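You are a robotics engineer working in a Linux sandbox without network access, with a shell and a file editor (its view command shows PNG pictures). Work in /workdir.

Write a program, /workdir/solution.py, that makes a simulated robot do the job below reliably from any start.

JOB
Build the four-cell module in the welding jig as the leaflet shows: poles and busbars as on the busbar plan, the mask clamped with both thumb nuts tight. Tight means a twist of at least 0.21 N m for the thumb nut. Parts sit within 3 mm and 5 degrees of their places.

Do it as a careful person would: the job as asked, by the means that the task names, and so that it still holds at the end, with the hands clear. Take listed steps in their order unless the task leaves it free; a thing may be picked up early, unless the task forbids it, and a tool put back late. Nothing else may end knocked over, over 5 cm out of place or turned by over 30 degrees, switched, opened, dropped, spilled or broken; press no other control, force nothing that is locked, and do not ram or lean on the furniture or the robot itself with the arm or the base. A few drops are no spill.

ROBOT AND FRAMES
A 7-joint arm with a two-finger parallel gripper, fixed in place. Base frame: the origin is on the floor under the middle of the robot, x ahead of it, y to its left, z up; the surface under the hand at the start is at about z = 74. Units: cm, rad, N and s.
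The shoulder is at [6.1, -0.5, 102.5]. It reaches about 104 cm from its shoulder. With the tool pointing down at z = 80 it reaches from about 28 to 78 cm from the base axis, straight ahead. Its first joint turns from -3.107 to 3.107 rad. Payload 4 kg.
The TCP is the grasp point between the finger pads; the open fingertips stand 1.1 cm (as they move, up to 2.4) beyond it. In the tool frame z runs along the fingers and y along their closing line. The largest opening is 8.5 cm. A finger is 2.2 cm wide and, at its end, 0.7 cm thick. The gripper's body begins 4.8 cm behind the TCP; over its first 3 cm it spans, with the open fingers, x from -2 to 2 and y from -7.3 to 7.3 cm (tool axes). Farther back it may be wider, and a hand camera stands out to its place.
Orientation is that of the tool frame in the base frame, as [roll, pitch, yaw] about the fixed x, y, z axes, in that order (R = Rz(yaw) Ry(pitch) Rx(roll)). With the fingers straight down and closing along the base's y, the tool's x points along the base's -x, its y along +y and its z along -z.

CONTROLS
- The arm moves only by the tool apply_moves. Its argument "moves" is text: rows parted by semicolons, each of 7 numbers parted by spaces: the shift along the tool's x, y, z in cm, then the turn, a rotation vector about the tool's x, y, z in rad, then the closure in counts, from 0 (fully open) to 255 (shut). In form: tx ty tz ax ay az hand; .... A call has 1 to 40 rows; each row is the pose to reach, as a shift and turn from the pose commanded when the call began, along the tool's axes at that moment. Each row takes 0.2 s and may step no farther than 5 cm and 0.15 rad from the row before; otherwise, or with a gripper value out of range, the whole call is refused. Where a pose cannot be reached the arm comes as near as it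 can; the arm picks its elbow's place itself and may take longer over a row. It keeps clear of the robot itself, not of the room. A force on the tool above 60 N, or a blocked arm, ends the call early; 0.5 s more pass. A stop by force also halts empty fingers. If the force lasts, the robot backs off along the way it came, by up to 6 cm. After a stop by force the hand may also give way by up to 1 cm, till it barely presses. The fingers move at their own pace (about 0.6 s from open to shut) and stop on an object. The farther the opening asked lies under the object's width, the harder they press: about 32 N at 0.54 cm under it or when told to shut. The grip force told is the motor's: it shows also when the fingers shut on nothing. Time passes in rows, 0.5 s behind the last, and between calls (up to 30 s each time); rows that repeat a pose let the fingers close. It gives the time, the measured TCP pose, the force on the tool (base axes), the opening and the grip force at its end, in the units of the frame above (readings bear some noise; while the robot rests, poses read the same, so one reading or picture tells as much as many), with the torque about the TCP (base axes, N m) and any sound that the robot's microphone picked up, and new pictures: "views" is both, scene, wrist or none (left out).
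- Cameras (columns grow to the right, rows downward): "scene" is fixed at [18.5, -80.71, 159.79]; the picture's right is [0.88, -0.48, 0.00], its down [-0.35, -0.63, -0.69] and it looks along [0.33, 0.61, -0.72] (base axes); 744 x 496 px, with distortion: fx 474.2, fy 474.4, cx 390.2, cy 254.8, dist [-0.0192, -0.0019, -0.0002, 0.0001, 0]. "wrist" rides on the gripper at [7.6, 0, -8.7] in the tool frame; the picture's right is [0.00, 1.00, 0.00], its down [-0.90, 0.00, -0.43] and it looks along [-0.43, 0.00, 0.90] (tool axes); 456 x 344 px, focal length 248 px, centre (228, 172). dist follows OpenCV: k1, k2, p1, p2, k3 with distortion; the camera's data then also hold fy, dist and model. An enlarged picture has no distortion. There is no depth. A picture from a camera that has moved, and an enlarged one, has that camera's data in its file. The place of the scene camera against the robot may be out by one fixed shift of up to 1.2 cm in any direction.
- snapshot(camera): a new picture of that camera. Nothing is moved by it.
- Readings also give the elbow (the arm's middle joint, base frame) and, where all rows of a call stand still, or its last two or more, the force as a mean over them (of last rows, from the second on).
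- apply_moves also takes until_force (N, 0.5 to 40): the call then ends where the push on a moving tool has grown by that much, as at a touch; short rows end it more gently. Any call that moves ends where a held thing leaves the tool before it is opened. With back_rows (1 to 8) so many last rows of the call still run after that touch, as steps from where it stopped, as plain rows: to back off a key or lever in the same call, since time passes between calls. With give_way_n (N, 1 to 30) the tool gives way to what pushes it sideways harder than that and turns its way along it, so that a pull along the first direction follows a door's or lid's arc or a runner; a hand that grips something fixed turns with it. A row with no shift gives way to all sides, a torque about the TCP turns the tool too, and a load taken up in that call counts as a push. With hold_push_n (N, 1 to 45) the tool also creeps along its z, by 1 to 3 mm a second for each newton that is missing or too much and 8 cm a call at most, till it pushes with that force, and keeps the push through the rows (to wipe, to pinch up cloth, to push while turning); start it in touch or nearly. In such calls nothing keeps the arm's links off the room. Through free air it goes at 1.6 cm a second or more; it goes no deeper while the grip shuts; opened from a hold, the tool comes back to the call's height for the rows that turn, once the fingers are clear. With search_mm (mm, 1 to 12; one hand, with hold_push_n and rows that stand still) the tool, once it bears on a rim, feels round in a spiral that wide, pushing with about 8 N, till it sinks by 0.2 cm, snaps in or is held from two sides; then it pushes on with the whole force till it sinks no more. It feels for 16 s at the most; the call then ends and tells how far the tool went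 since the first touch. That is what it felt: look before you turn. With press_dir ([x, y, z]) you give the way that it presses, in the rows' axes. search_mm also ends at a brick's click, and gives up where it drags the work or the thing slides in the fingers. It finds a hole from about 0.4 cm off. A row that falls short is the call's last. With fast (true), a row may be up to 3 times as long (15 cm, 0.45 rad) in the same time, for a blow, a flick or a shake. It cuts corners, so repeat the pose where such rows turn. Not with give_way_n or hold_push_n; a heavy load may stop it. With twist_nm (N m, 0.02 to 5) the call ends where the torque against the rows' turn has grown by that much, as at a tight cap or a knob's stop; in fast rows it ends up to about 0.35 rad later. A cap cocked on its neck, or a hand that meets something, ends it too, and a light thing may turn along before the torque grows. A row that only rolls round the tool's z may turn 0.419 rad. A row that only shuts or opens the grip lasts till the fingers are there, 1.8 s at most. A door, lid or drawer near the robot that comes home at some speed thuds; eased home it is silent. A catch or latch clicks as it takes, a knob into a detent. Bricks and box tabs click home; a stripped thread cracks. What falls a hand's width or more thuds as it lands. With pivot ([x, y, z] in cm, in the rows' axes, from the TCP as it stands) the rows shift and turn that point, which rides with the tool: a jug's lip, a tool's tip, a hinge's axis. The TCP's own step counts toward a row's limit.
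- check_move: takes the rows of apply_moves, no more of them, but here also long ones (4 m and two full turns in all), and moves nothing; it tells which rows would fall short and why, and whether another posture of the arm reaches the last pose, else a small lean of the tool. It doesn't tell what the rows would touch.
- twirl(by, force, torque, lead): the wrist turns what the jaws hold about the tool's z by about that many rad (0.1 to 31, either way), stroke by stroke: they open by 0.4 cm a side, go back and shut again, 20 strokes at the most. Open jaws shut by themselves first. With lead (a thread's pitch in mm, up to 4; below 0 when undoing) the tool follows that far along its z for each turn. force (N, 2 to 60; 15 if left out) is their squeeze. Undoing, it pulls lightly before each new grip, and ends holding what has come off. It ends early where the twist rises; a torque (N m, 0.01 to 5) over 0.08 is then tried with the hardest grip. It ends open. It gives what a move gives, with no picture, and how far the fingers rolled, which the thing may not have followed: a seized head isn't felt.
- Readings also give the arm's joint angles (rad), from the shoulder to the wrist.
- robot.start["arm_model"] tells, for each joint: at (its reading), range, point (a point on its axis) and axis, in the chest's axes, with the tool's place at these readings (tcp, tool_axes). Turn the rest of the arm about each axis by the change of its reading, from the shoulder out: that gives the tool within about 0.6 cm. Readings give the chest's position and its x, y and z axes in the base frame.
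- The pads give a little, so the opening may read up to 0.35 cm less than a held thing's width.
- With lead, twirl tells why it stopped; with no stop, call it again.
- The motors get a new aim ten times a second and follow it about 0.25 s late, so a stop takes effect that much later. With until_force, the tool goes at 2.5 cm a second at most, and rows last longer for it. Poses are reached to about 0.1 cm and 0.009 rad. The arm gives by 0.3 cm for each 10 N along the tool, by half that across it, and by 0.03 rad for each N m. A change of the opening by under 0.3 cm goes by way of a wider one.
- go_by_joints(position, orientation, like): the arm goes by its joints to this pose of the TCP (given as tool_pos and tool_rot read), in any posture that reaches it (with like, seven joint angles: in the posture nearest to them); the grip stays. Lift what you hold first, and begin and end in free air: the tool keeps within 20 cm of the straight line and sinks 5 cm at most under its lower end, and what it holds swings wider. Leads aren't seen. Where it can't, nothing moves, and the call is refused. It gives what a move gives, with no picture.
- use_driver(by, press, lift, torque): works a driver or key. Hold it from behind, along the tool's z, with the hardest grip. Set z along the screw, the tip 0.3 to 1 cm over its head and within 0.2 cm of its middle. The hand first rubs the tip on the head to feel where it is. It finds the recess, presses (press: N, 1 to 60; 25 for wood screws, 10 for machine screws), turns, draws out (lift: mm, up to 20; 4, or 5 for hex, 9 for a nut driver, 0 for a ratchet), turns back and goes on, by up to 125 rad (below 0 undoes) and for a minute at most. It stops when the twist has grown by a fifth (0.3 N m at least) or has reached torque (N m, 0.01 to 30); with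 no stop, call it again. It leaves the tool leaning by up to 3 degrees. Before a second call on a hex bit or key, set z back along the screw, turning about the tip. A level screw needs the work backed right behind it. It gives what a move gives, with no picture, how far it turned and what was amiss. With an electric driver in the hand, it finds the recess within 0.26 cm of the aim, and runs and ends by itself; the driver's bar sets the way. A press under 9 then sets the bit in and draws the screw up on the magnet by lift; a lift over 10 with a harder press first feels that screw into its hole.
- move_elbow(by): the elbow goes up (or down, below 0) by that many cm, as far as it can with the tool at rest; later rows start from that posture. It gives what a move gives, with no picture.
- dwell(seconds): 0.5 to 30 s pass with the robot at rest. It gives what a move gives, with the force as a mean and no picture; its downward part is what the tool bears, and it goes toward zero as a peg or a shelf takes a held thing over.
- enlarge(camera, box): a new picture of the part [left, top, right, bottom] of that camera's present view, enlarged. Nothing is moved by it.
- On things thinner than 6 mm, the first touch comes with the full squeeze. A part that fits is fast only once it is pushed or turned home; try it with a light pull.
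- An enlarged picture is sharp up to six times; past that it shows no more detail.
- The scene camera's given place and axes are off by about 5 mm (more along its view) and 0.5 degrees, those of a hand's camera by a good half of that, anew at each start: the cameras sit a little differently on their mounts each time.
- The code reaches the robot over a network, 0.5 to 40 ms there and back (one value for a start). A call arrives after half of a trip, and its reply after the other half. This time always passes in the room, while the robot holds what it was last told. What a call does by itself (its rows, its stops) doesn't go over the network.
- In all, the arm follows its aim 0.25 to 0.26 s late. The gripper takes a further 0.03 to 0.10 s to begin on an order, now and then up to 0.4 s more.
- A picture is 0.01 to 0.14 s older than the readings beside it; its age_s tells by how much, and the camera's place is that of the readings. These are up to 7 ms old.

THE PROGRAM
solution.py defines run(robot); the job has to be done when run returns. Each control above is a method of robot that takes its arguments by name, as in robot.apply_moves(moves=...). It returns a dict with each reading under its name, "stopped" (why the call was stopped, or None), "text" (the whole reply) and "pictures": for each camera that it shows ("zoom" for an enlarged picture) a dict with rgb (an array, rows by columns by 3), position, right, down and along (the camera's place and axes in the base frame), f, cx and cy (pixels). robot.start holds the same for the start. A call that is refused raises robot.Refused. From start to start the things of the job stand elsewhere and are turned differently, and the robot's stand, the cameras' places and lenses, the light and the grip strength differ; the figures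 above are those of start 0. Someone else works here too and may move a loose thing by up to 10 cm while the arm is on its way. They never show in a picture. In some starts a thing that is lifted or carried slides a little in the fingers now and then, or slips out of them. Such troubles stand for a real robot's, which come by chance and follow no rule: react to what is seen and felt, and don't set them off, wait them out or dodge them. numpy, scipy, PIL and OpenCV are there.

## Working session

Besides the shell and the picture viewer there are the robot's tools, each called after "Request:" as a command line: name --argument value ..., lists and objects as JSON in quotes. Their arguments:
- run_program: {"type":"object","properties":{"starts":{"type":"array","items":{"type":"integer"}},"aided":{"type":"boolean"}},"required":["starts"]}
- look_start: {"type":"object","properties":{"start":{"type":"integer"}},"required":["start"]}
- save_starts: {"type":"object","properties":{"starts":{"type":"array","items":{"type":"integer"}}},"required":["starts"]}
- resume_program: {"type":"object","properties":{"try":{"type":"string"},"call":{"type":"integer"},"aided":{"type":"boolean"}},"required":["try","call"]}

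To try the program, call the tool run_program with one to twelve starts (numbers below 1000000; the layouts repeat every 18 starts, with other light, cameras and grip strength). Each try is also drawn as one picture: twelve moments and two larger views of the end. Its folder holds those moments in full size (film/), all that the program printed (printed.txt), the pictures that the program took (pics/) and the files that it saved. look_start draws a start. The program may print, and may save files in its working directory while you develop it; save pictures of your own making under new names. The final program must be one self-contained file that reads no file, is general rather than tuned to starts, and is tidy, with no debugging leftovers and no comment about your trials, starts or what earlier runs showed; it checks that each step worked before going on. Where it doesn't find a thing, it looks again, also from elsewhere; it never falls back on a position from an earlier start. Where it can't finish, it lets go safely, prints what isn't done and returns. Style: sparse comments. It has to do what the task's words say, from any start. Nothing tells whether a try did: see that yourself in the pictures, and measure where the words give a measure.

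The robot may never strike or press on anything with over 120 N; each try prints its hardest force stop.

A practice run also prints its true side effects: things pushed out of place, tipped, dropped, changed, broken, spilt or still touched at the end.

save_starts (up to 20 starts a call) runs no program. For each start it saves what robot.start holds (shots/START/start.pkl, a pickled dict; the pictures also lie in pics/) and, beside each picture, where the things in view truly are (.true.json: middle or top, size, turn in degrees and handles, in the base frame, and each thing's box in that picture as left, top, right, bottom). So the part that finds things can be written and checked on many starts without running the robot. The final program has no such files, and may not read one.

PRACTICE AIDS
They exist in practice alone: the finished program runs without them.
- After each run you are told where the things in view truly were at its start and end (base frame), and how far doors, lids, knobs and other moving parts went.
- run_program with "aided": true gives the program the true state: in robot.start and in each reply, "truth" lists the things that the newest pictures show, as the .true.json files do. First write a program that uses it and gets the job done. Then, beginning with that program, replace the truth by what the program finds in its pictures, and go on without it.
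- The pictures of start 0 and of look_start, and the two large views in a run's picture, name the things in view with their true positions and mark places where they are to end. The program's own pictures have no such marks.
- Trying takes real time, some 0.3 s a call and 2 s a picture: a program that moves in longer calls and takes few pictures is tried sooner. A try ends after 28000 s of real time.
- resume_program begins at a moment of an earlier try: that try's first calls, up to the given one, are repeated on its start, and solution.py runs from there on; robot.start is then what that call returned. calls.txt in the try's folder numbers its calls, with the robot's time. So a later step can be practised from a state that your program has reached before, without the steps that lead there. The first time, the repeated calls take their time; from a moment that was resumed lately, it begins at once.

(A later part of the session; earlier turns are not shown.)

View /workdir/runs/021_start82/film.png

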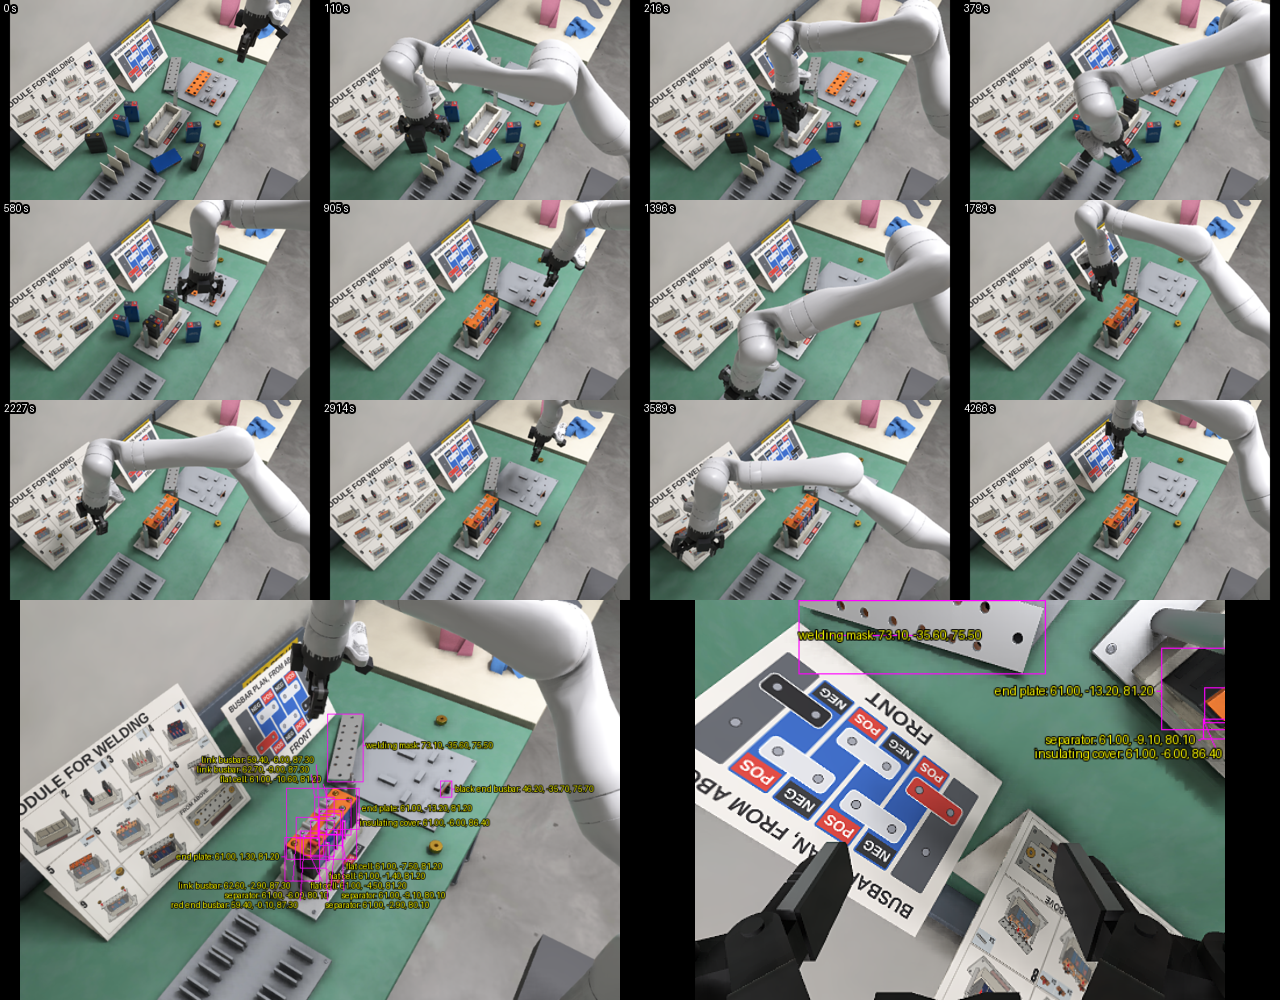

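```bash
cd /workdir/dev; ls -la; wc -l *.py; cat make.sh; ls ../runs | tail -30; df -h /workdir | tail -1
```

```text
total 15708
drwxr-xr-x 3 agent agent     4096 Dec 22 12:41 .
drwxr-xr-x 8 agent agent     4096 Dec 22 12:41 ..
-rw-r--r-- 1 agent agent     2626 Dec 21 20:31 a_base.py
-rw-r--r-- 1 agent agent     8021 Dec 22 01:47 b_arm.py
-rw-r--r-- 1 agent agent    16700 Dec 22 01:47 c_vision.py
-rw-r--r-- 1 agent agent    10117 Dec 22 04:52 d_shapes.py
-rw-r--r-- 1 agent agent 15702737 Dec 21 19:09 data1.pkl
-rw-r--r-- 1 agent agent    19267 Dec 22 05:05 e_find.py
-rw-r--r-- 1 agent agent      148 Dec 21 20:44 ed.py
-rw-r--r-- 1 agent agent     1886 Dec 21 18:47 explib.py
-rw-r--r-- 1 agent agent     6220 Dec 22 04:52 f_bench.py
-rw-r--r-- 1 agent agent     1536 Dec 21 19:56 find_all.py
-rw-r--r-- 1 agent agent      278 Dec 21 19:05 fix0.pkl
-rw-r--r-- 1 agent agent    10514 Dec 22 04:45 g_move.py
-rw-r--r-- 1 agent agent    13079 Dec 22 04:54 h_plan.py
-rw-r--r-- 1 agent agent     8570 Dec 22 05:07 i_handle.py
-rw-r--r-- 1 agent agent    16011 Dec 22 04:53 j_job.py
-rwxr-xr-x 1 agent agent      123 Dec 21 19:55 make.sh
-rw-r--r-- 1 agent agent      537 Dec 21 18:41 mont.py
drwxr-xr-x 7 agent agent     4096 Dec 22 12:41 old
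-rw-r--r-- 1 agent agent     1149 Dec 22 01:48 plan_all.py
-rw-r--r-- 1 agent agent     1946 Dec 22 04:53 resume.py
-rwxr-xr-x 1 agent agent      357 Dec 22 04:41 t.sh
-rw-r--r-- 1 agent agent     7291 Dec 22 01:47 tools.py
-rw-r--r-- 1 agent agent    40928 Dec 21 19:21 truth.pkl
-rw-r--r-- 1 agent agent      960 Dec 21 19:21 truth.py
-rw-r--r-- 1 agent agent      375 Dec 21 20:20 v.py
-rw-r--r-- 1 agent agent     4234 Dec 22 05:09 world0.pkl
-rw-r--r-- 1 agent agent     4072 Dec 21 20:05 world1.pkl
-rw-r--r-- 1 agent agent     4202 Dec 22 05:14 world10.pkl
-rw-r--r-- 1 agent agent     4266 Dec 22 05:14 world11.pkl
-rw-r--r-- 1 agent agent     4218 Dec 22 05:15 world12.pkl
-rw-r--r-- 1 agent agent     4234 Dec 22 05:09 world13.pkl
-rw-r--r-- 1 agent agent     4234 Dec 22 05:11 world14.pkl
-rw-r--r-- 1 agent agent     4104 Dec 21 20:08 world15.pkl
-rw-r--r-- 1 agent agent     4266 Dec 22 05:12 world16.pkl
-rw-r--r-- 1 agent agent     4266 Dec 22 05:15 world17.pkl
-rw-r--r-- 1 agent agent     4088 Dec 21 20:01 world2.pkl
-rw-r--r-- 1 agent agent     4250 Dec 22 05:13 world3.pkl
-rw-r--r-- 1 agent agent     4282 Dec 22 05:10 world4.pkl
-rw-r--r-- 1 agent agent     4035 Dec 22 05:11 world5.pkl
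-rw-r--r-- 1 agent agent     4266 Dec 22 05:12 world6.pkl
-rw-r--r-- 1 agent agent     4040 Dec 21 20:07 world7.pkl
-rw-r--r-- 1 agent agent     4056 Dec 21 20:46 world8.pkl
-rw-r--r-- 1 agent agent     4056 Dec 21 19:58 world9.pkl
-rw-r--r-- 1 agent agent     2918 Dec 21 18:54 x_data.py
-rw-r--r-- 1 agent agent     1497 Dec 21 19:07 x_data2.py
-rw-r--r-- 1 agent agent      800 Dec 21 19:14 x_data3.py
-rw-r--r-- 1 agent agent     6773 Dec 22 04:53 x_dev.py
   110 a_base.py
   166 b_arm.py
   342 c_vision.py
   231 d_shapes.py
   354 e_find.py
     2 ed.py
    38 explib.py
   124 f_bench.py
    22 find_all.py
   198 g_move.py
   226 h_plan.py
   175 i_handle.py
   341 j_job.py
    12 mont.py
    18 plan_all.py
    28 resume.py
   122 tools.py
    16 truth.py
    10 v.py
    47 x_data.py
    21 x_data2.py
    12 x_data3.py
   117 x_dev.py
  2732 total
#!/bin/sh
cd /workdir/dev; cat [a-w]_*.py "$@" > ../solution.py; python -m py_compile ../solution.py; wc -l ../solution.py
015_start7
016_start7
017_start15
018_start36
018_start37
018_start38
018_start40
018_start41
018_start42
018_start43
018_start44
018_start45
018_start47
018_start48
018_start51
019_start43
020_start55
020_start57
020_start58
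020_start59
020_start60
020_start61
020_start64
020_start66
020_start67
020_start68
020_start70
020_start71
021_start73
021_start82
/dev/vda        252G  2.4G   79G   3% /
```

```bash
cd /workdir/dev; cat a_base.py b_arm.py
```

```text
"""Builds the four-cell module in the welding jig. Units: cm, rad, N."""
import collections
import functools
import itertools

import cv2
import numpy as np
from scipy.spatial.transform import Rotation

PI = np.pi
EX, EY, EZ = np.eye(3)


class Trouble(Exception):
    """A step did not work out; `place` is where things may have changed."""

    def __init__(self, message, place=None):
        super().__init__(message)
        self.place = place


# ---------------------------------------------------------------- geometry

def unit(v):
    v = np.asarray(v, float)
    return v / np.maximum(np.linalg.norm(v, axis=-1, keepdims=True), 1e-12)


def wrap(angle):
    return (angle + PI) % (2 * PI) - PI


def rot(vector):
    return cv2.Rodrigues(np.asarray(vector, float))[0]


def rotvec(matrix):
    return Rotation.from_matrix(matrix).as_rotvec()


def pose(position=(0, 0, 0), rotation=None):
    T = np.eye(4)
    T[:3, 3] = position
    if rotation is not None:
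        T[:3, :3] = rotation
    return T


def inv(T):
    return pose(-T[:3, :3].T @ T[:3, 3], T[:3, :3].T)


def apply(T, points):
    return np.asarray(points, float) @ T[:3, :3].T + T[:3, 3]


def shifted(T, shift):
    return pose(T[:3, 3] + shift, T[:3, :3])


def turned(T, vector, about):
    R = rot(vector)
    return pose(about + R @ (T[:3, 3] - about), R @ T[:3, :3])


def gap(A, B):
    """Distance and angle between two poses."""
    cosine = (np.trace(A[:3, :3].T @ B[:3, :3]) - 1) / 2
    return np.linalg.norm(A[:3, 3] - B[:3, 3]), np.arccos(np.clip(cosine, -1, 1))


def blend(A, B, share):
    R = rot(share * rotvec(B[:3, :3] @ A[:3, :3].T)) @ A[:3, :3]
    return pose(A[:3, 3] + share * (B[:3, 3] - A[:3, 3]), R)


def dense(path, step=1.0):
    """The poses of a path with others between them."""
    poses = [path[0]]
    for A, B in zip(path, path[1:]):
        distance, angle = gap(A, B)
        count = int(max(distance, angle * 12) / step) + 1
        poses += [blend(A, B, (i + 1) / count) for i in range(count)]
    return np.array(poses)


def backed(T, distance):
    return shifted(T, -distance * T[:3, 2])


def lean(T):
    """The angle between a tool pose and straight down."""
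    return np.arccos(np.clip(-T[..., 2, 2], -1, 1))


def axes(z, y):
    z = unit(z)
    y = unit(y - np.dot(y, z) * z)
    return np.column_stack([np.cross(y, z), y, z])


def heading(angle):
    return np.array([np.cos(angle), np.sin(angle), 0.0])


def aligning(a, b):
    """The smallest turn that takes direction a to direction b."""
    axis = np.cross(a, b)
    return unit(axis) * np.arctan2(np.linalg.norm(axis), np.dot(a, b))


# ---------------------------------------------------------------- the arm

MAX_OPENING = 8.5
CAMERA_MOUNT = pose([7.64, 0, -8.64], axes([-0.4305, 0, 0.9026], np.array([-0.9026, 0, -0.4305])))


def closure(opening):
    return int(round(np.interp(opening, [0, 0.81, 1.87, 3.53, 5.23, 6.85, 8.51], [255, 230, 200, 150, 100, 50, 0])))


def tip_reach(opening):
    """How far the fingertips stand beyond the TCP."""
    return np.sqrt(5.715 ** 2 - (opening / 2 - 0.5) ** 2) - 3.25


class Arm:
    """Moves to poses given in the base frame and keeps track of the commanded pose."""

    def __init__(self, robot):
        self.robot = robot
        self.reply = robot.start
        self.aim = self.measured()
        self.grip, self.trail = closure(self.width), []
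        model = robot.start["arm_model"]
        points = np.array(model["point"])
        self.shoulder = np.array(robot.start["chest position"]) + points[1] * [1, 0, 1]
        self.upper = np.linalg.norm(points[3] - points[1])
        self.fore = np.linalg.norm(points[5] - points[3])
        self.hand = np.linalg.norm(np.array(model["tcp"]) - points[5])

    @property
    def width(self):
        return self.reply["width"]

    @property
    def force(self):
        return np.array(self.reply["ft_force"])

    def measured(self):
        return pose(self.reply["tool_pos"], Rotation.from_euler("xyz", self.reply["tool_rot"]).as_matrix())

    def forearm(self, position, z):
        """Shoulder-to-wrist distance and the forearm's direction, with the elbow up."""
        span = position - self.hand * z - self.shoulder
        length = np.linalg.norm(span)
        along = span / length
        up = unit(EZ - along[2] * along)
        cosine = np.clip((self.fore ** 2 + length ** 2 - self.upper ** 2) / (2 * self.fore * length), -1, 1)
        return length, along * cosine - up * np.sqrt(1 - cosine ** 2)

    def spin(self, T):
        """About the last joint's angle at this pose."""
        z = T[:3, 2]
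        hinge = unit(np.cross(z, self.forearm(T[:3, 3], z)[1]))
        return -np.arctan2(np.cross(hinge, T[:3, 1]) @ z, hinge @ T[:3, 1])

    def with_spin(self, position, z, spin):
        hinge = unit(np.cross(z, self.forearm(position, z)[1]))
        return pose(position, axes(z, rot(-spin * z) @ hinge))

    def reaches(self, T, margin=0.0):
        position, z = T[:3, 3], T[:3, 2]
        length, forearm = self.forearm(position, z)
        bend = np.arccos(np.clip(forearm @ z, -1, 1))
        wrist = (position - self.hand * z - self.shoulder) * [1, 1, 0]
        camera = apply(T, CAMERA_MOUNT[:3, 3])
        return bool(25.5 + margin < length < self.upper + self.fore - 0.7 - margin and 0.4 + 0.07 * margin < bend < 1.95
                    and np.linalg.norm(wrist) > 15 + 1.5 * margin
                    and unit(np.cross(z, forearm)) @ unit(np.cross(wrist, EZ)) > 0.12 * margin
                    and min(np.linalg.norm((p - self.shoulder)[:2]) for p in (position, camera)) > 17)

    def allows(self, T, margin=0.0):
        return self.reaches(T, margin) and abs(self.spin(T)) < 2.85

    def outward(self, position):
        return unit((position - self.shoulder) * [1, 1, 0])

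    def present_spin(self):
        joint = self.reply["joint angles"][6]
        return joint + wrap(self.spin(self.aim) - joint)

    def twisted(self):
        """Whether the shoulder or the wrist has swung over to its other side, where the joints soon run out."""
        _, shoulder, upper, _, fore, wrist, _ = self.reply["joint angles"]
        return abs(upper) > (0.8 if shoulder < 0 else 2.0) or abs(fore) > 2.0 or wrist < 0

    def untwist(self, position):
        """Goes by the joints to the usual posture: elbow up, tool straight down."""
        out = self.outward(position)
        angles = Rotation.from_matrix(self.with_spin(position, -EZ, 0)[:3, :3]).as_euler("xyz")
        self.call("go_by_joints", position=position.tolist(), orientation=angles.tolist(),
                  like=[float(np.arctan2(out[1], out[0])), 0.25, 0, 1.4, 0, 1.5, 0])
        self.aim = self.measured()

    def call(self, control, **arguments):
        try:
            self.reply = getattr(self.robot, control)(**arguments)
        except self.robot.Refused as refusal:
            raise Trouble("a call was refused (%s)" % refusal)
        return self.reply

    def send(self, poses, grips=None, **options):
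        """One call of rows. Returns whether it ran to its end."""
        start, rows = self.aim, []
        for T, grip in zip(poses, grips or [self.grip] * len(poses)):
            step = inv(start) @ T
            rows.append("%.4f %.4f %.4f %.5f %.5f %.5f %d" % (*step[:3, 3], *rotvec(step[:3, :3]), grip))
            self.grip = grip
        self.call("apply_moves", moves="; ".join(rows), **options)
        fine = not self.reply["stopped"] and "out of reach" not in self.reply["text"]
        if fine and gap(self.measured(), poses[-1])[0] > 0.4:
            self.rest(1.0)
        now = self.measured()
        distance, angle = gap(now, poses[-1])
        if not fine or distance > 1.0 or angle > 0.06:
            self.aim = now
            self.trail = [start] + poses[:int(np.argmin([gap(now, T)[0] for T in poses]))]
            return False
        self.aim = poses[-1] if np.linalg.norm(self.force) > 5 else blend(poses[-1], now, 0.15)
        return True

    def follow(self, path, speed=3.5, **options):
        """Runs along a dense list of poses, easing in and out; speed is in cm a row."""
        poses = [self.aim] + list(path)
        lengths = [max(d / speed, a / min(0.135, speed * 0.06), 1e-6)
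                   for d, a in (gap(A, B) for A, B in zip(poses, poses[1:]))]
        marks = np.r_[0, np.cumsum(lengths)]
        count = int(np.ceil(marks[-1] + (2 if speed > 1 and marks[-1] > 0.3 else 0)))
        pace = np.minimum(np.minimum(np.arange(1, count + 1), np.arange(count, 0, -1)) / 3, 1)
        if speed <= 1:
            pace[:] = 1
        rows = []
        for mark in np.cumsum(pace) / pace.sum() * marks[-1]:
            i = min(np.searchsorted(marks, mark, side="right"), len(lengths)) - 1
            rows.append(blend(poses[i], poses[i + 1], (mark - marks[i]) / lengths[i]))
        return all(self.send(rows[i:i + 40], **options) for i in range(0, len(rows), 40))

    def arc(self, A, B, spin_a, spin_b, bow=(0, 0)):
        """Poses from A to B round the shoulder, the last joint turning evenly; bow bends them outward and up."""
        a, b = A[:3, 3] - self.shoulder, B[:3, 3] - self.shoulder
        ends = np.array([[np.hypot(v[0], v[1]), np.arctan2(v[1], v[0]), v[2]] for v in (a, b)])
        za, zb = (rot(-end[1] * EZ) @ T[:3, 2] for end, T in zip(ends, (A, B)))
        count = int(max(np.linalg.norm(a - b) / 3, abs(spin_a - spin_b) / 0.15, np.linalg.norm(za - zb) / 0.1)) + 1
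        path = []
        for share in np.arange(1, count + 1) / count:
            bend = np.sin(PI * share) ** 0.7 * np.array([bow[0], 0, bow[1]])
            radius, angle, height = ends[0] + share * (ends[1] - ends[0]) + bend
            z = rot(angle * EZ) @ unit(za + share * (zb - za))
            path.append(self.with_spin(self.shoulder + radius * heading(angle) + height * EZ, z,
                                       spin_a + share * (spin_b - spin_a)))
        return path

    def set_opening(self, opening):
        self.send([self.aim] * 3, [closure(opening)] * 3)

    def twirl(self, angle, torque, pitch):
        """Turns what is between the fingers along its thread. Returns how far, and whether the torque was met."""
        reply = self.call("twirl", by=float(angle), force=15, torque=torque, lead=float(np.copysign(10 * pitch, angle)))
        self.aim, self.grip = self.measured(), closure(self.width)
        return abs(reply["fingers rolled"]), "torque asked" in (reply["stopped"] or "")

    def rest(self, seconds=0.5):
        """Stands still; returns the mean force on the tool."""
        return np.array(self.call("dwell", seconds=seconds)["mean force"])
```

```bash
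cd /workdir/dev; cat c_vision.py
```

```text
# ---------------------------------------------------------------- pictures and shapes

class View:
    """One wrist picture. `fix` is the camera's true pose against the one it reports."""

    fix = np.eye(4)
    gain = np.ones(3)

    def __init__(self, picture, opening):
        self.rgb = picture["rgb"]
        self.f = picture["f"]
        self.centre = np.array([picture["cx"], picture["cy"]]) - 0.5
        self.size = np.array(self.rgb.shape[1::-1])
        self.reported = pose(picture["position"], axes(picture["along"], np.array(picture["down"])))
        self.tool = self.reported @ inv(CAMERA_MOUNT)
        self.opening = opening
        self.cache = {}

    @property
    def pose(self):
        return self.reported @ View.fix

    @property
    def eye(self):
        return self.pose[:3, 3]

    def project(self, points):
        local = apply(inv(self.pose), points)
        depth = np.maximum(local[..., 2], 1e-3)
        return local[..., :2] / depth[..., None] * self.f + self.centre, depth

    def rays(self, pixels):
        flat = (np.asarray(pixels, float) - self.centre) / self.f
        return unit(np.concatenate([flat, np.ones_like(flat[..., :1])], -1)) @ self.pose[:3, :3].T

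    def on_level(self, pixels, height):
        rays = self.rays(pixels)
        return self.eye + rays * ((height - self.eye[2]) / np.minimum(rays[..., 2], -1e-3))[..., None]

    def inside(self, pixels, border=2):
        return np.all((pixels >= border) & (pixels <= self.size - 1 - border), axis=-1)

    def smooth(self):
        if "smooth" not in self.cache:
            self.cache["smooth"] = cv2.GaussianBlur(16 * np.sqrt(self.rgb.astype(np.float32) + 4), (0, 0), 0.7)
        return self.cache["smooth"]


def sample(image, pixels):
    """Bilinear values of an image at an array of pixel positions."""
    flat = pixels.reshape(-1, 2).astype(np.float32)
    padded = np.zeros((-(-max(len(flat), 1) // 256) * 256, 2), np.float32)
    padded[:len(flat)] = flat
    values = cv2.remap(image, padded.reshape(-1, 256, 2), None, cv2.INTER_LINEAR, borderMode=cv2.BORDER_REPLICATE)
    return values.reshape((-1,) + image.shape[2:])[:len(flat)].reshape(pixels.shape[:-1] + image.shape[2:])


class Shape:
    """A thing's edges, its solid blocks and its coloured faces, in its own frame."""

    def __init__(self, name, step=0.4):
        self.name, self.step = name, step
        self.rows, self.blocks, self.spots = [], [], []

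    def add(self, points, tangents, a, b, radius, weight, side=0):
        count = len(points)
        columns = [np.broadcast_to(v, (count, 3)) for v in (points, tangents, a, b)]
        self.rows.append(np.hstack(columns + [np.tile([radius, weight, side], (count, 1))]))

    def spread(self, p, q, margin):
        p, q = np.asarray(p, float), np.asarray(q, float)
        length = np.linalg.norm(q - p)
        count = max(1, int(length / self.step + 0.37))
        marks = margin + (np.arange(count) + 0.5) / count * (length - 2 * margin)
        return p + marks[:, None] * unit(q - p), unit(q - p)

    def line(self, p, q, a, b=None, radius=0.0, weight=1.0):
        """An edge between faces with normals a and b, or a painted line on face a."""
        self.add(*self.spread(p, q, radius), a, a if b is None else b, radius, weight)

    def ring(self, centre, radius, normal=EZ, wall=0, count=12, weight=1.0):
        """A circle on a face: the rim of a boss (wall 1), of a hole (-1) or a painted one."""
        out = np.array([heading(2 * PI * (i + 0.5) / count) for i in range(count)])
        self.add(centre + radius * out, np.cross(EZ, out), normal, wall * out if wall else normal, 0, weight)

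    def sides(self, p, q, radius, weight=1.0):
        """The two outlines of a round bar."""
        for side in (1, -1):
            self.add(*self.spread(p, q, 0), EZ, EZ, radius, weight, side)

    def block(self, low, high, round_=False):
        low, high = np.minimum(low, high), np.maximum(low, high)
        self.blocks.append(np.r_[(low + high) / 2, (high - low) / 2, round_])

    def box(self, low, high, radius=0.0, weight=1.0, bottom=True):
        self.block(low, high)
        corners = np.sort([low, high], axis=0)
        for k, i, j in itertools.product(range(3), (0, 1), (0, 1)):
            m, n = (k + 1) % 3, (k + 2) % 3
            p = corners[0].copy()
            p[m], p[n] = corners[i, m], corners[j, n]
            q = p.copy()
            q[k] = corners[1, k]
            a, b = np.eye(3)[m] * (2 * i - 1), np.eye(3)[n] * (2 * j - 1)
            if bottom or min(a[2], b[2]) > -1:
                self.line(p, q, a, b, radius, weight)

    def rod(self, x, y, low, high, radius, weight=1.0, cap=1.0):
        self.block([x - radius, y - radius, low], [x + radius, y + radius, high], True)
        if weight:
            self.sides([x, y, low], [x, y, high], radius, weight)
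        if cap:
            self.ring(np.array([x, y, high]), radius, EZ, 1, weight=cap)

    def paint(self, colour, low, high, normal, step=0.6):
        ranges = [a + (np.arange(n) + 0.5) / n * (b - a)
                  for a, b in zip(low, high) for n in [max(1, round(abs(b - a) / step))]]
        points = np.array(list(itertools.product(*ranges)))
        self.spots.append(np.hstack([points, np.tile(np.r_[normal, colour], (len(points), 1))]))

    def done(self):
        self.rows = np.vstack(self.rows) if self.rows else np.zeros((0, 15))
        self.spots = np.vstack(self.spots) if self.spots else np.zeros((0, 7))
        self.blocks = np.array(self.blocks)
        self.halves = self.blocks[:, 3:6] * (1 - self.blocks[:, 6:] * [0.18, 0.18, 0])
        self.low = (self.blocks[:, :3] - self.blocks[:, 3:6]).min(0)
        self.high = (self.blocks[:, :3] + self.blocks[:, 3:6]).max(0)
        self.middle = (self.low + self.high) / 2
        self.radius = np.linalg.norm(self.high - self.low) / 2
        return self


class Body:
    """A shape at a pose: in the base frame, or in the tool frame while it is held."""

    def __init__(self, shape, T, held=False):
        self.shape, self.T, self.held = shape, T, held
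        self.score = 0.0

    def seen_from(self, view):
        return view.tool @ self.T if self.held else self.T

    @property
    def middle(self):
        return apply(self.T, self.shape.middle)


def clearance(shape, poses, bodies, cap=3.0):
    """For each pose of the shape, its gap to the nearest of the bodies (below zero where they overlap)."""
    poses = np.reshape(poses, (-1, 4, 4))
    result = np.full(len(poses), float(cap))
    halves = shape.halves
    middles = poses[:, :3, :3] @ shape.middle + poses[:, :3, 3]
    for body in bodies:
        spans = np.linalg.norm(middles - body.middle, axis=1)
        near = np.flatnonzero(spans < shape.radius + body.shape.radius + cap)
        if not len(near):
            continue
        local = inv(body.T) @ poses[near]
        centres = shape.blocks[:, :3] @ local[:, :3, :3].transpose(0, 2, 1) + local[:, None, :3, 3]
        extents = halves @ np.abs(local[:, :3, :3]).transpose(0, 2, 1)
        apart = centres[:, :, None] - body.shape.blocks[:, :3]
        gaps = (np.abs(apart) - extents[:, :, None] - body.shape.halves).max(3)
        p, i, k = np.nonzero(gaps < cap)
        R, t, a, b = local[p, :3, :3], apart[p, i, k], body.shape.halves[k], halves[i]
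        Q = np.abs(R)
        faces = np.abs(np.einsum("ni,nij->nj", t, R)) - np.einsum("ni,nij->nj", a, Q) - b
        one, two = [1, 2, 0], [2, 0, 1]
        edges = (np.abs(t[:, two, None] * R[:, one] - t[:, one, None] * R[:, two])
                 - a[:, one, None] * Q[:, two] - a[:, two, None] * Q[:, one]
                 - b[:, None, one] * Q[:, :, two] - b[:, None, two] * Q[:, :, one])
        edges = np.where(Q < 0.999, edges / np.sqrt(np.maximum(1 - Q * Q, 1e-6)), -np.inf)
        np.minimum.at(result, near[p], np.maximum(gaps[p, i, k], np.maximum(faces.max(1), edges.max((1, 2)))))
    return result


def lowest(shape, T):
    return np.min(apply(T, shape.blocks[:, :3])[:, 2] - shape.blocks[:, 3:6] @ np.abs(T[2, :3]))


def blocked(points, eye, shape, T, grow):
    """Which points the shape hides from the eye."""
    back = inv(T)
    start, end = apply(back, points), apply(back, eye)
    hidden = np.zeros(len(points), bool)
    way = end - start
    share = np.clip(np.sum((shape.middle - start) * way, 1) / np.sum(way * way, 1), 0, 1)
    near = np.linalg.norm(start + share[:, None] * way - shape.middle, axis=1) < shape.radius + abs(grow) * 2
    if not near.any():
        return hidden
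    way = way[near]
    skip = (0.04 + 2.5 * max(grow, 0)) / np.linalg.norm(way, axis=1)[:, None]
    way = np.where(np.abs(way) < 1e-9, 1e-9, way)[:, None]
    start = start[near, None] - shape.blocks[:, :3]
    half = np.maximum(shape.blocks[:, 3:6] + grow, 1e-3)
    a, b = (-half - start) / way, (half - start) / way
    enter, leave = np.minimum(a, b).max(2), np.maximum(a, b).min(2)
    rods = shape.blocks[:, 6] > 0
    if rods.any():
        s, w = start[:, rods, :2], way[..., :2]
        ww = np.sum(w * w, 2)
        mid = -np.sum(s * w, 2) / ww
        spare = mid ** 2 - (np.sum(s * s, 2) - half[rods, 0] ** 2) / ww
        chord = np.where(spare > 0, np.sqrt(np.abs(spare)), -1)
        enter[:, rods] = np.maximum(enter[:, rods], mid - chord)
        leave[:, rods] = np.minimum(leave[:, rods], mid + chord)
    hidden[near] = np.any(np.minimum(leave, 1) > np.maximum(enter, skip), axis=1)
    return hidden


def in_sight(points, view, others, own=None):
    """Which points lie in the picture and are hidden neither by the hand nor by the other bodies."""
    pixels, depth = view.project(points)
    clear = view.inside(pixels) & (depth > 2)
    screens = [(hand_shape(view.opening), view.tool, 0.05)]
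    screens += [(body.shape, body.seen_from(view), -0.02 if body is own else 0.04) for body in others
                if body.shape not in (TABLE, WALL)]
    for shape, T, grow in screens:
        if clear.any():
            clear[clear] = ~blocked(points[clear], view.eye, shape, T, grow)
    return clear


def outline(shape, T, eye):
    """The shape's edge points as seen from the eye, in its own frame: points, tangents and weights."""
    rows = shape.rows
    points, tangents, a, b = rows[:, 0:3], rows[:, 3:6], rows[:, 6:9], rows[:, 9:12]
    radius, weight, side = rows[:, 12:13], rows[:, 13], rows[:, 14:15]
    sight = unit(apply(inv(T), eye) - points)
    front_a, front_b = np.sum(a * sight, 1), np.sum(b * sight, 1)
    across = np.cross(tangents, sight)
    slant = np.linalg.norm(across, axis=1)
    across = unit(across)
    painted = np.sum(a * b, 1) > 0.99
    crease = (front_a > 0) & (front_b > 0) & ~painted
    out = np.where(crease[:, None], unit(a + b), across * np.sign(np.sum(across * (a + b), 1))[:, None])
    moved = np.where(side != 0, points + radius * side * across, points + radius * (out - a - b))
    shows = (side[:, 0] != 0) | (np.maximum(front_a, front_b) > 0.15)
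    return moved, tangents, weight * shows * (slant > 0.2) * np.where(crease, 0.3, 1.0)


class Edges:
    """The steps in a picture that lie near a body's predicted edges."""

    def __init__(self, body, view, scene, reach):
        self.body, self.view = body, view
        T = body.seen_from(view)
        points, tangents, weight = outline(body.shape, T, view.eye)
        keep = weight > 0
        keep[keep] = in_sight(apply(T, points[keep]), view, [b for b in scene if b is not body] + [body], body)
        self.index = np.flatnonzero(keep)
        self.points, self.weight = points[keep], weight[keep]
        self.count = len(self.points)
        if not self.count:
            return
        pixels, depth = view.project(apply(T, self.points))
        along = unit(view.project(apply(T, self.points + 0.01 * tangents[keep]))[0] - pixels)
        self.pixels, self.normal, self.scale = pixels, along[:, ::-1] * [1, -1], depth / view.f
        span = int(np.clip(reach / self.scale.min(), 2, 45)) + 2
        offsets = np.arange(-span, span + 1.0)
        grid = pixels[:, None] + offsets[:, None] * self.normal[:, None]
        profile = sum(sample(view.smooth(), grid + s * along[:, None]) for s in (-1.5, 0, 1.5)) / 3
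        slope = np.linalg.norm(profile[:, 2:] - profile[:, :-2], axis=2) / 2
        left, mid, right = slope[:, :-2], slope[:, 1:-1], slope[:, 2:]
        place = offsets[2:-2] + 0.5 * (left - right) / np.minimum(left - 2 * mid + right, -1e-6)
        peak = (mid > left) & (mid >= right) & (mid > 2.0) & view.inside(grid[:, 2:-2], 1)
        peak &= np.abs(place) <= np.maximum(reach / self.scale, 2)[:, None]
        strength = np.where(peak, mid, 0)
        best = np.argsort(-strength, axis=1)[:, :4]
        self.strength, self.place = (np.take_along_axis(v, best, 1) for v in (strength, place))
        self.trust = np.sqrt(self.strength / (self.strength[:, :1] + 1e-6)) * np.minimum(self.strength / 6, 1)

    def misses(self, tolerance):
        """World points, their distances (cm) from the likeliest steps, and how far these count."""
        world = apply(self.body.seen_from(self.view), self.points)
        moved = np.sum((self.view.project(world)[0] - self.pixels) * self.normal, 1)
        miss = (moved[:, None] - self.place) * self.scale[:, None]
        width = np.maximum(tolerance, 0.6 * self.scale)[:, None]
        liking = self.trust / (1 + (miss / width) ** 2)
        pick = np.argmax(liking, 1)[:, None]
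        miss, liking = (np.take_along_axis(v, pick, 1)[:, 0] for v in (miss, liking))
        return world, miss, liking

    def pull(self, world):
        """Change of the miss for a shift of each world point."""
        camera = self.view.pose
        local = apply(inv(camera), world)
        tilt = -np.sum(self.normal * local[:, :2], 1) / local[:, 2]
        return np.column_stack([self.normal, tilt]) @ camera[:3, :3].T


FREE = np.array([2.0, 2.0, 2.0, 0.5, 0.5, 0.5])
LEVEL = np.array([2.0, 2.0, 0.05, 0.001, 0.001, 0.5])
RESTING = np.array([2.0, 2.0, 0.01, 0.001, 0.001, 0.5])
MOUNT = np.array([0.3, 0.3, 0.3, 0.006, 0.006, 0.006])


def offset(T, origin, about):
    return np.r_[apply(T, about) - apply(origin, about), rotvec(T[:3, :3] @ origin[:3, :3].T)]


def fit(bodies, views, scene=(), reaches=(0.5, 0.25, 0.12), slack=FREE, anchors=None, calibrate=False):
    """Moves the bodies (and, to calibrate, the camera) till their edges lie on those in the pictures.

    `slack` is how far each of a pose's six numbers may be expected to lie from the anchor pose.
    Each body's score becomes the share of its edges that were found.
    """
    anchors = anchors or [body.T.copy() for body in bodies]
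    size = 6 * len(bodies) + 6
    stiffness = np.r_[np.tile(slack, len(bodies)), MOUNT if calibrate else np.full(6, 1e-7)] ** -2.0
    found = []
    for reach in reaches:
        found = [(i, Edges(body, view, scene, reach)) for i, body in enumerate(bodies) for view in views]
        found = [(i, edges) for i, edges in found if edges.count]
        for tolerance in reach * np.array([0.7, 0.45, 0.3, 0.25]):
            drift = [offset(body.T, anchor, body.shape.middle) for body, anchor in zip(bodies, anchors)]
            drift.append(offset(View.fix, np.eye(4), np.zeros(3)) * calibrate)
            H, g = np.diag(stiffness), stiffness * np.concatenate(drift)
            for i, edges in found:
                world, miss, liking = edges.misses(tolerance)
                pull, body, view = edges.pull(world), bodies[i], edges.view
                frame = view.tool[:3, :3] if body.held else np.eye(3)
                lever = world - apply(body.seen_from(view), body.shape.middle)
                J = np.zeros((edges.count, size))
                J[:, 6 * i:6 * i + 6] = np.hstack([pull @ frame, np.cross(lever, pull) @ frame])
                frame = view.reported[:3, :3]
                J[:, -6:] = -np.hstack([pull @ frame, np.cross(world - view.eye, pull) @ frame])
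                weight = edges.weight * liking ** 2 / (0.06 ** 2 + edges.scale ** 2)
                H += J.T @ (J * weight[:, None])
                g += J.T @ (weight * miss)
            step = -np.linalg.solve(H, g).reshape(-1, 6)
            for body, change in zip(bodies, step):
                body.T = shifted(turned(body.T, change[3:], body.middle), change[:3])
            if calibrate:
                View.fix = pose(View.fix[:3, 3] + step[-1, :3], rot(step[-1, 3:]) @ View.fix[:3, :3])
    for i, body in enumerate(bodies):
        mine = [edges for j, edges in found if j == i]
        body.evidence = sum(edges.weight.sum() for edges in mine)
        body.score = sum(edges.weight @ edges.misses(0.06)[2] for edges in mine) / (body.evidence + 3)
    return found
```

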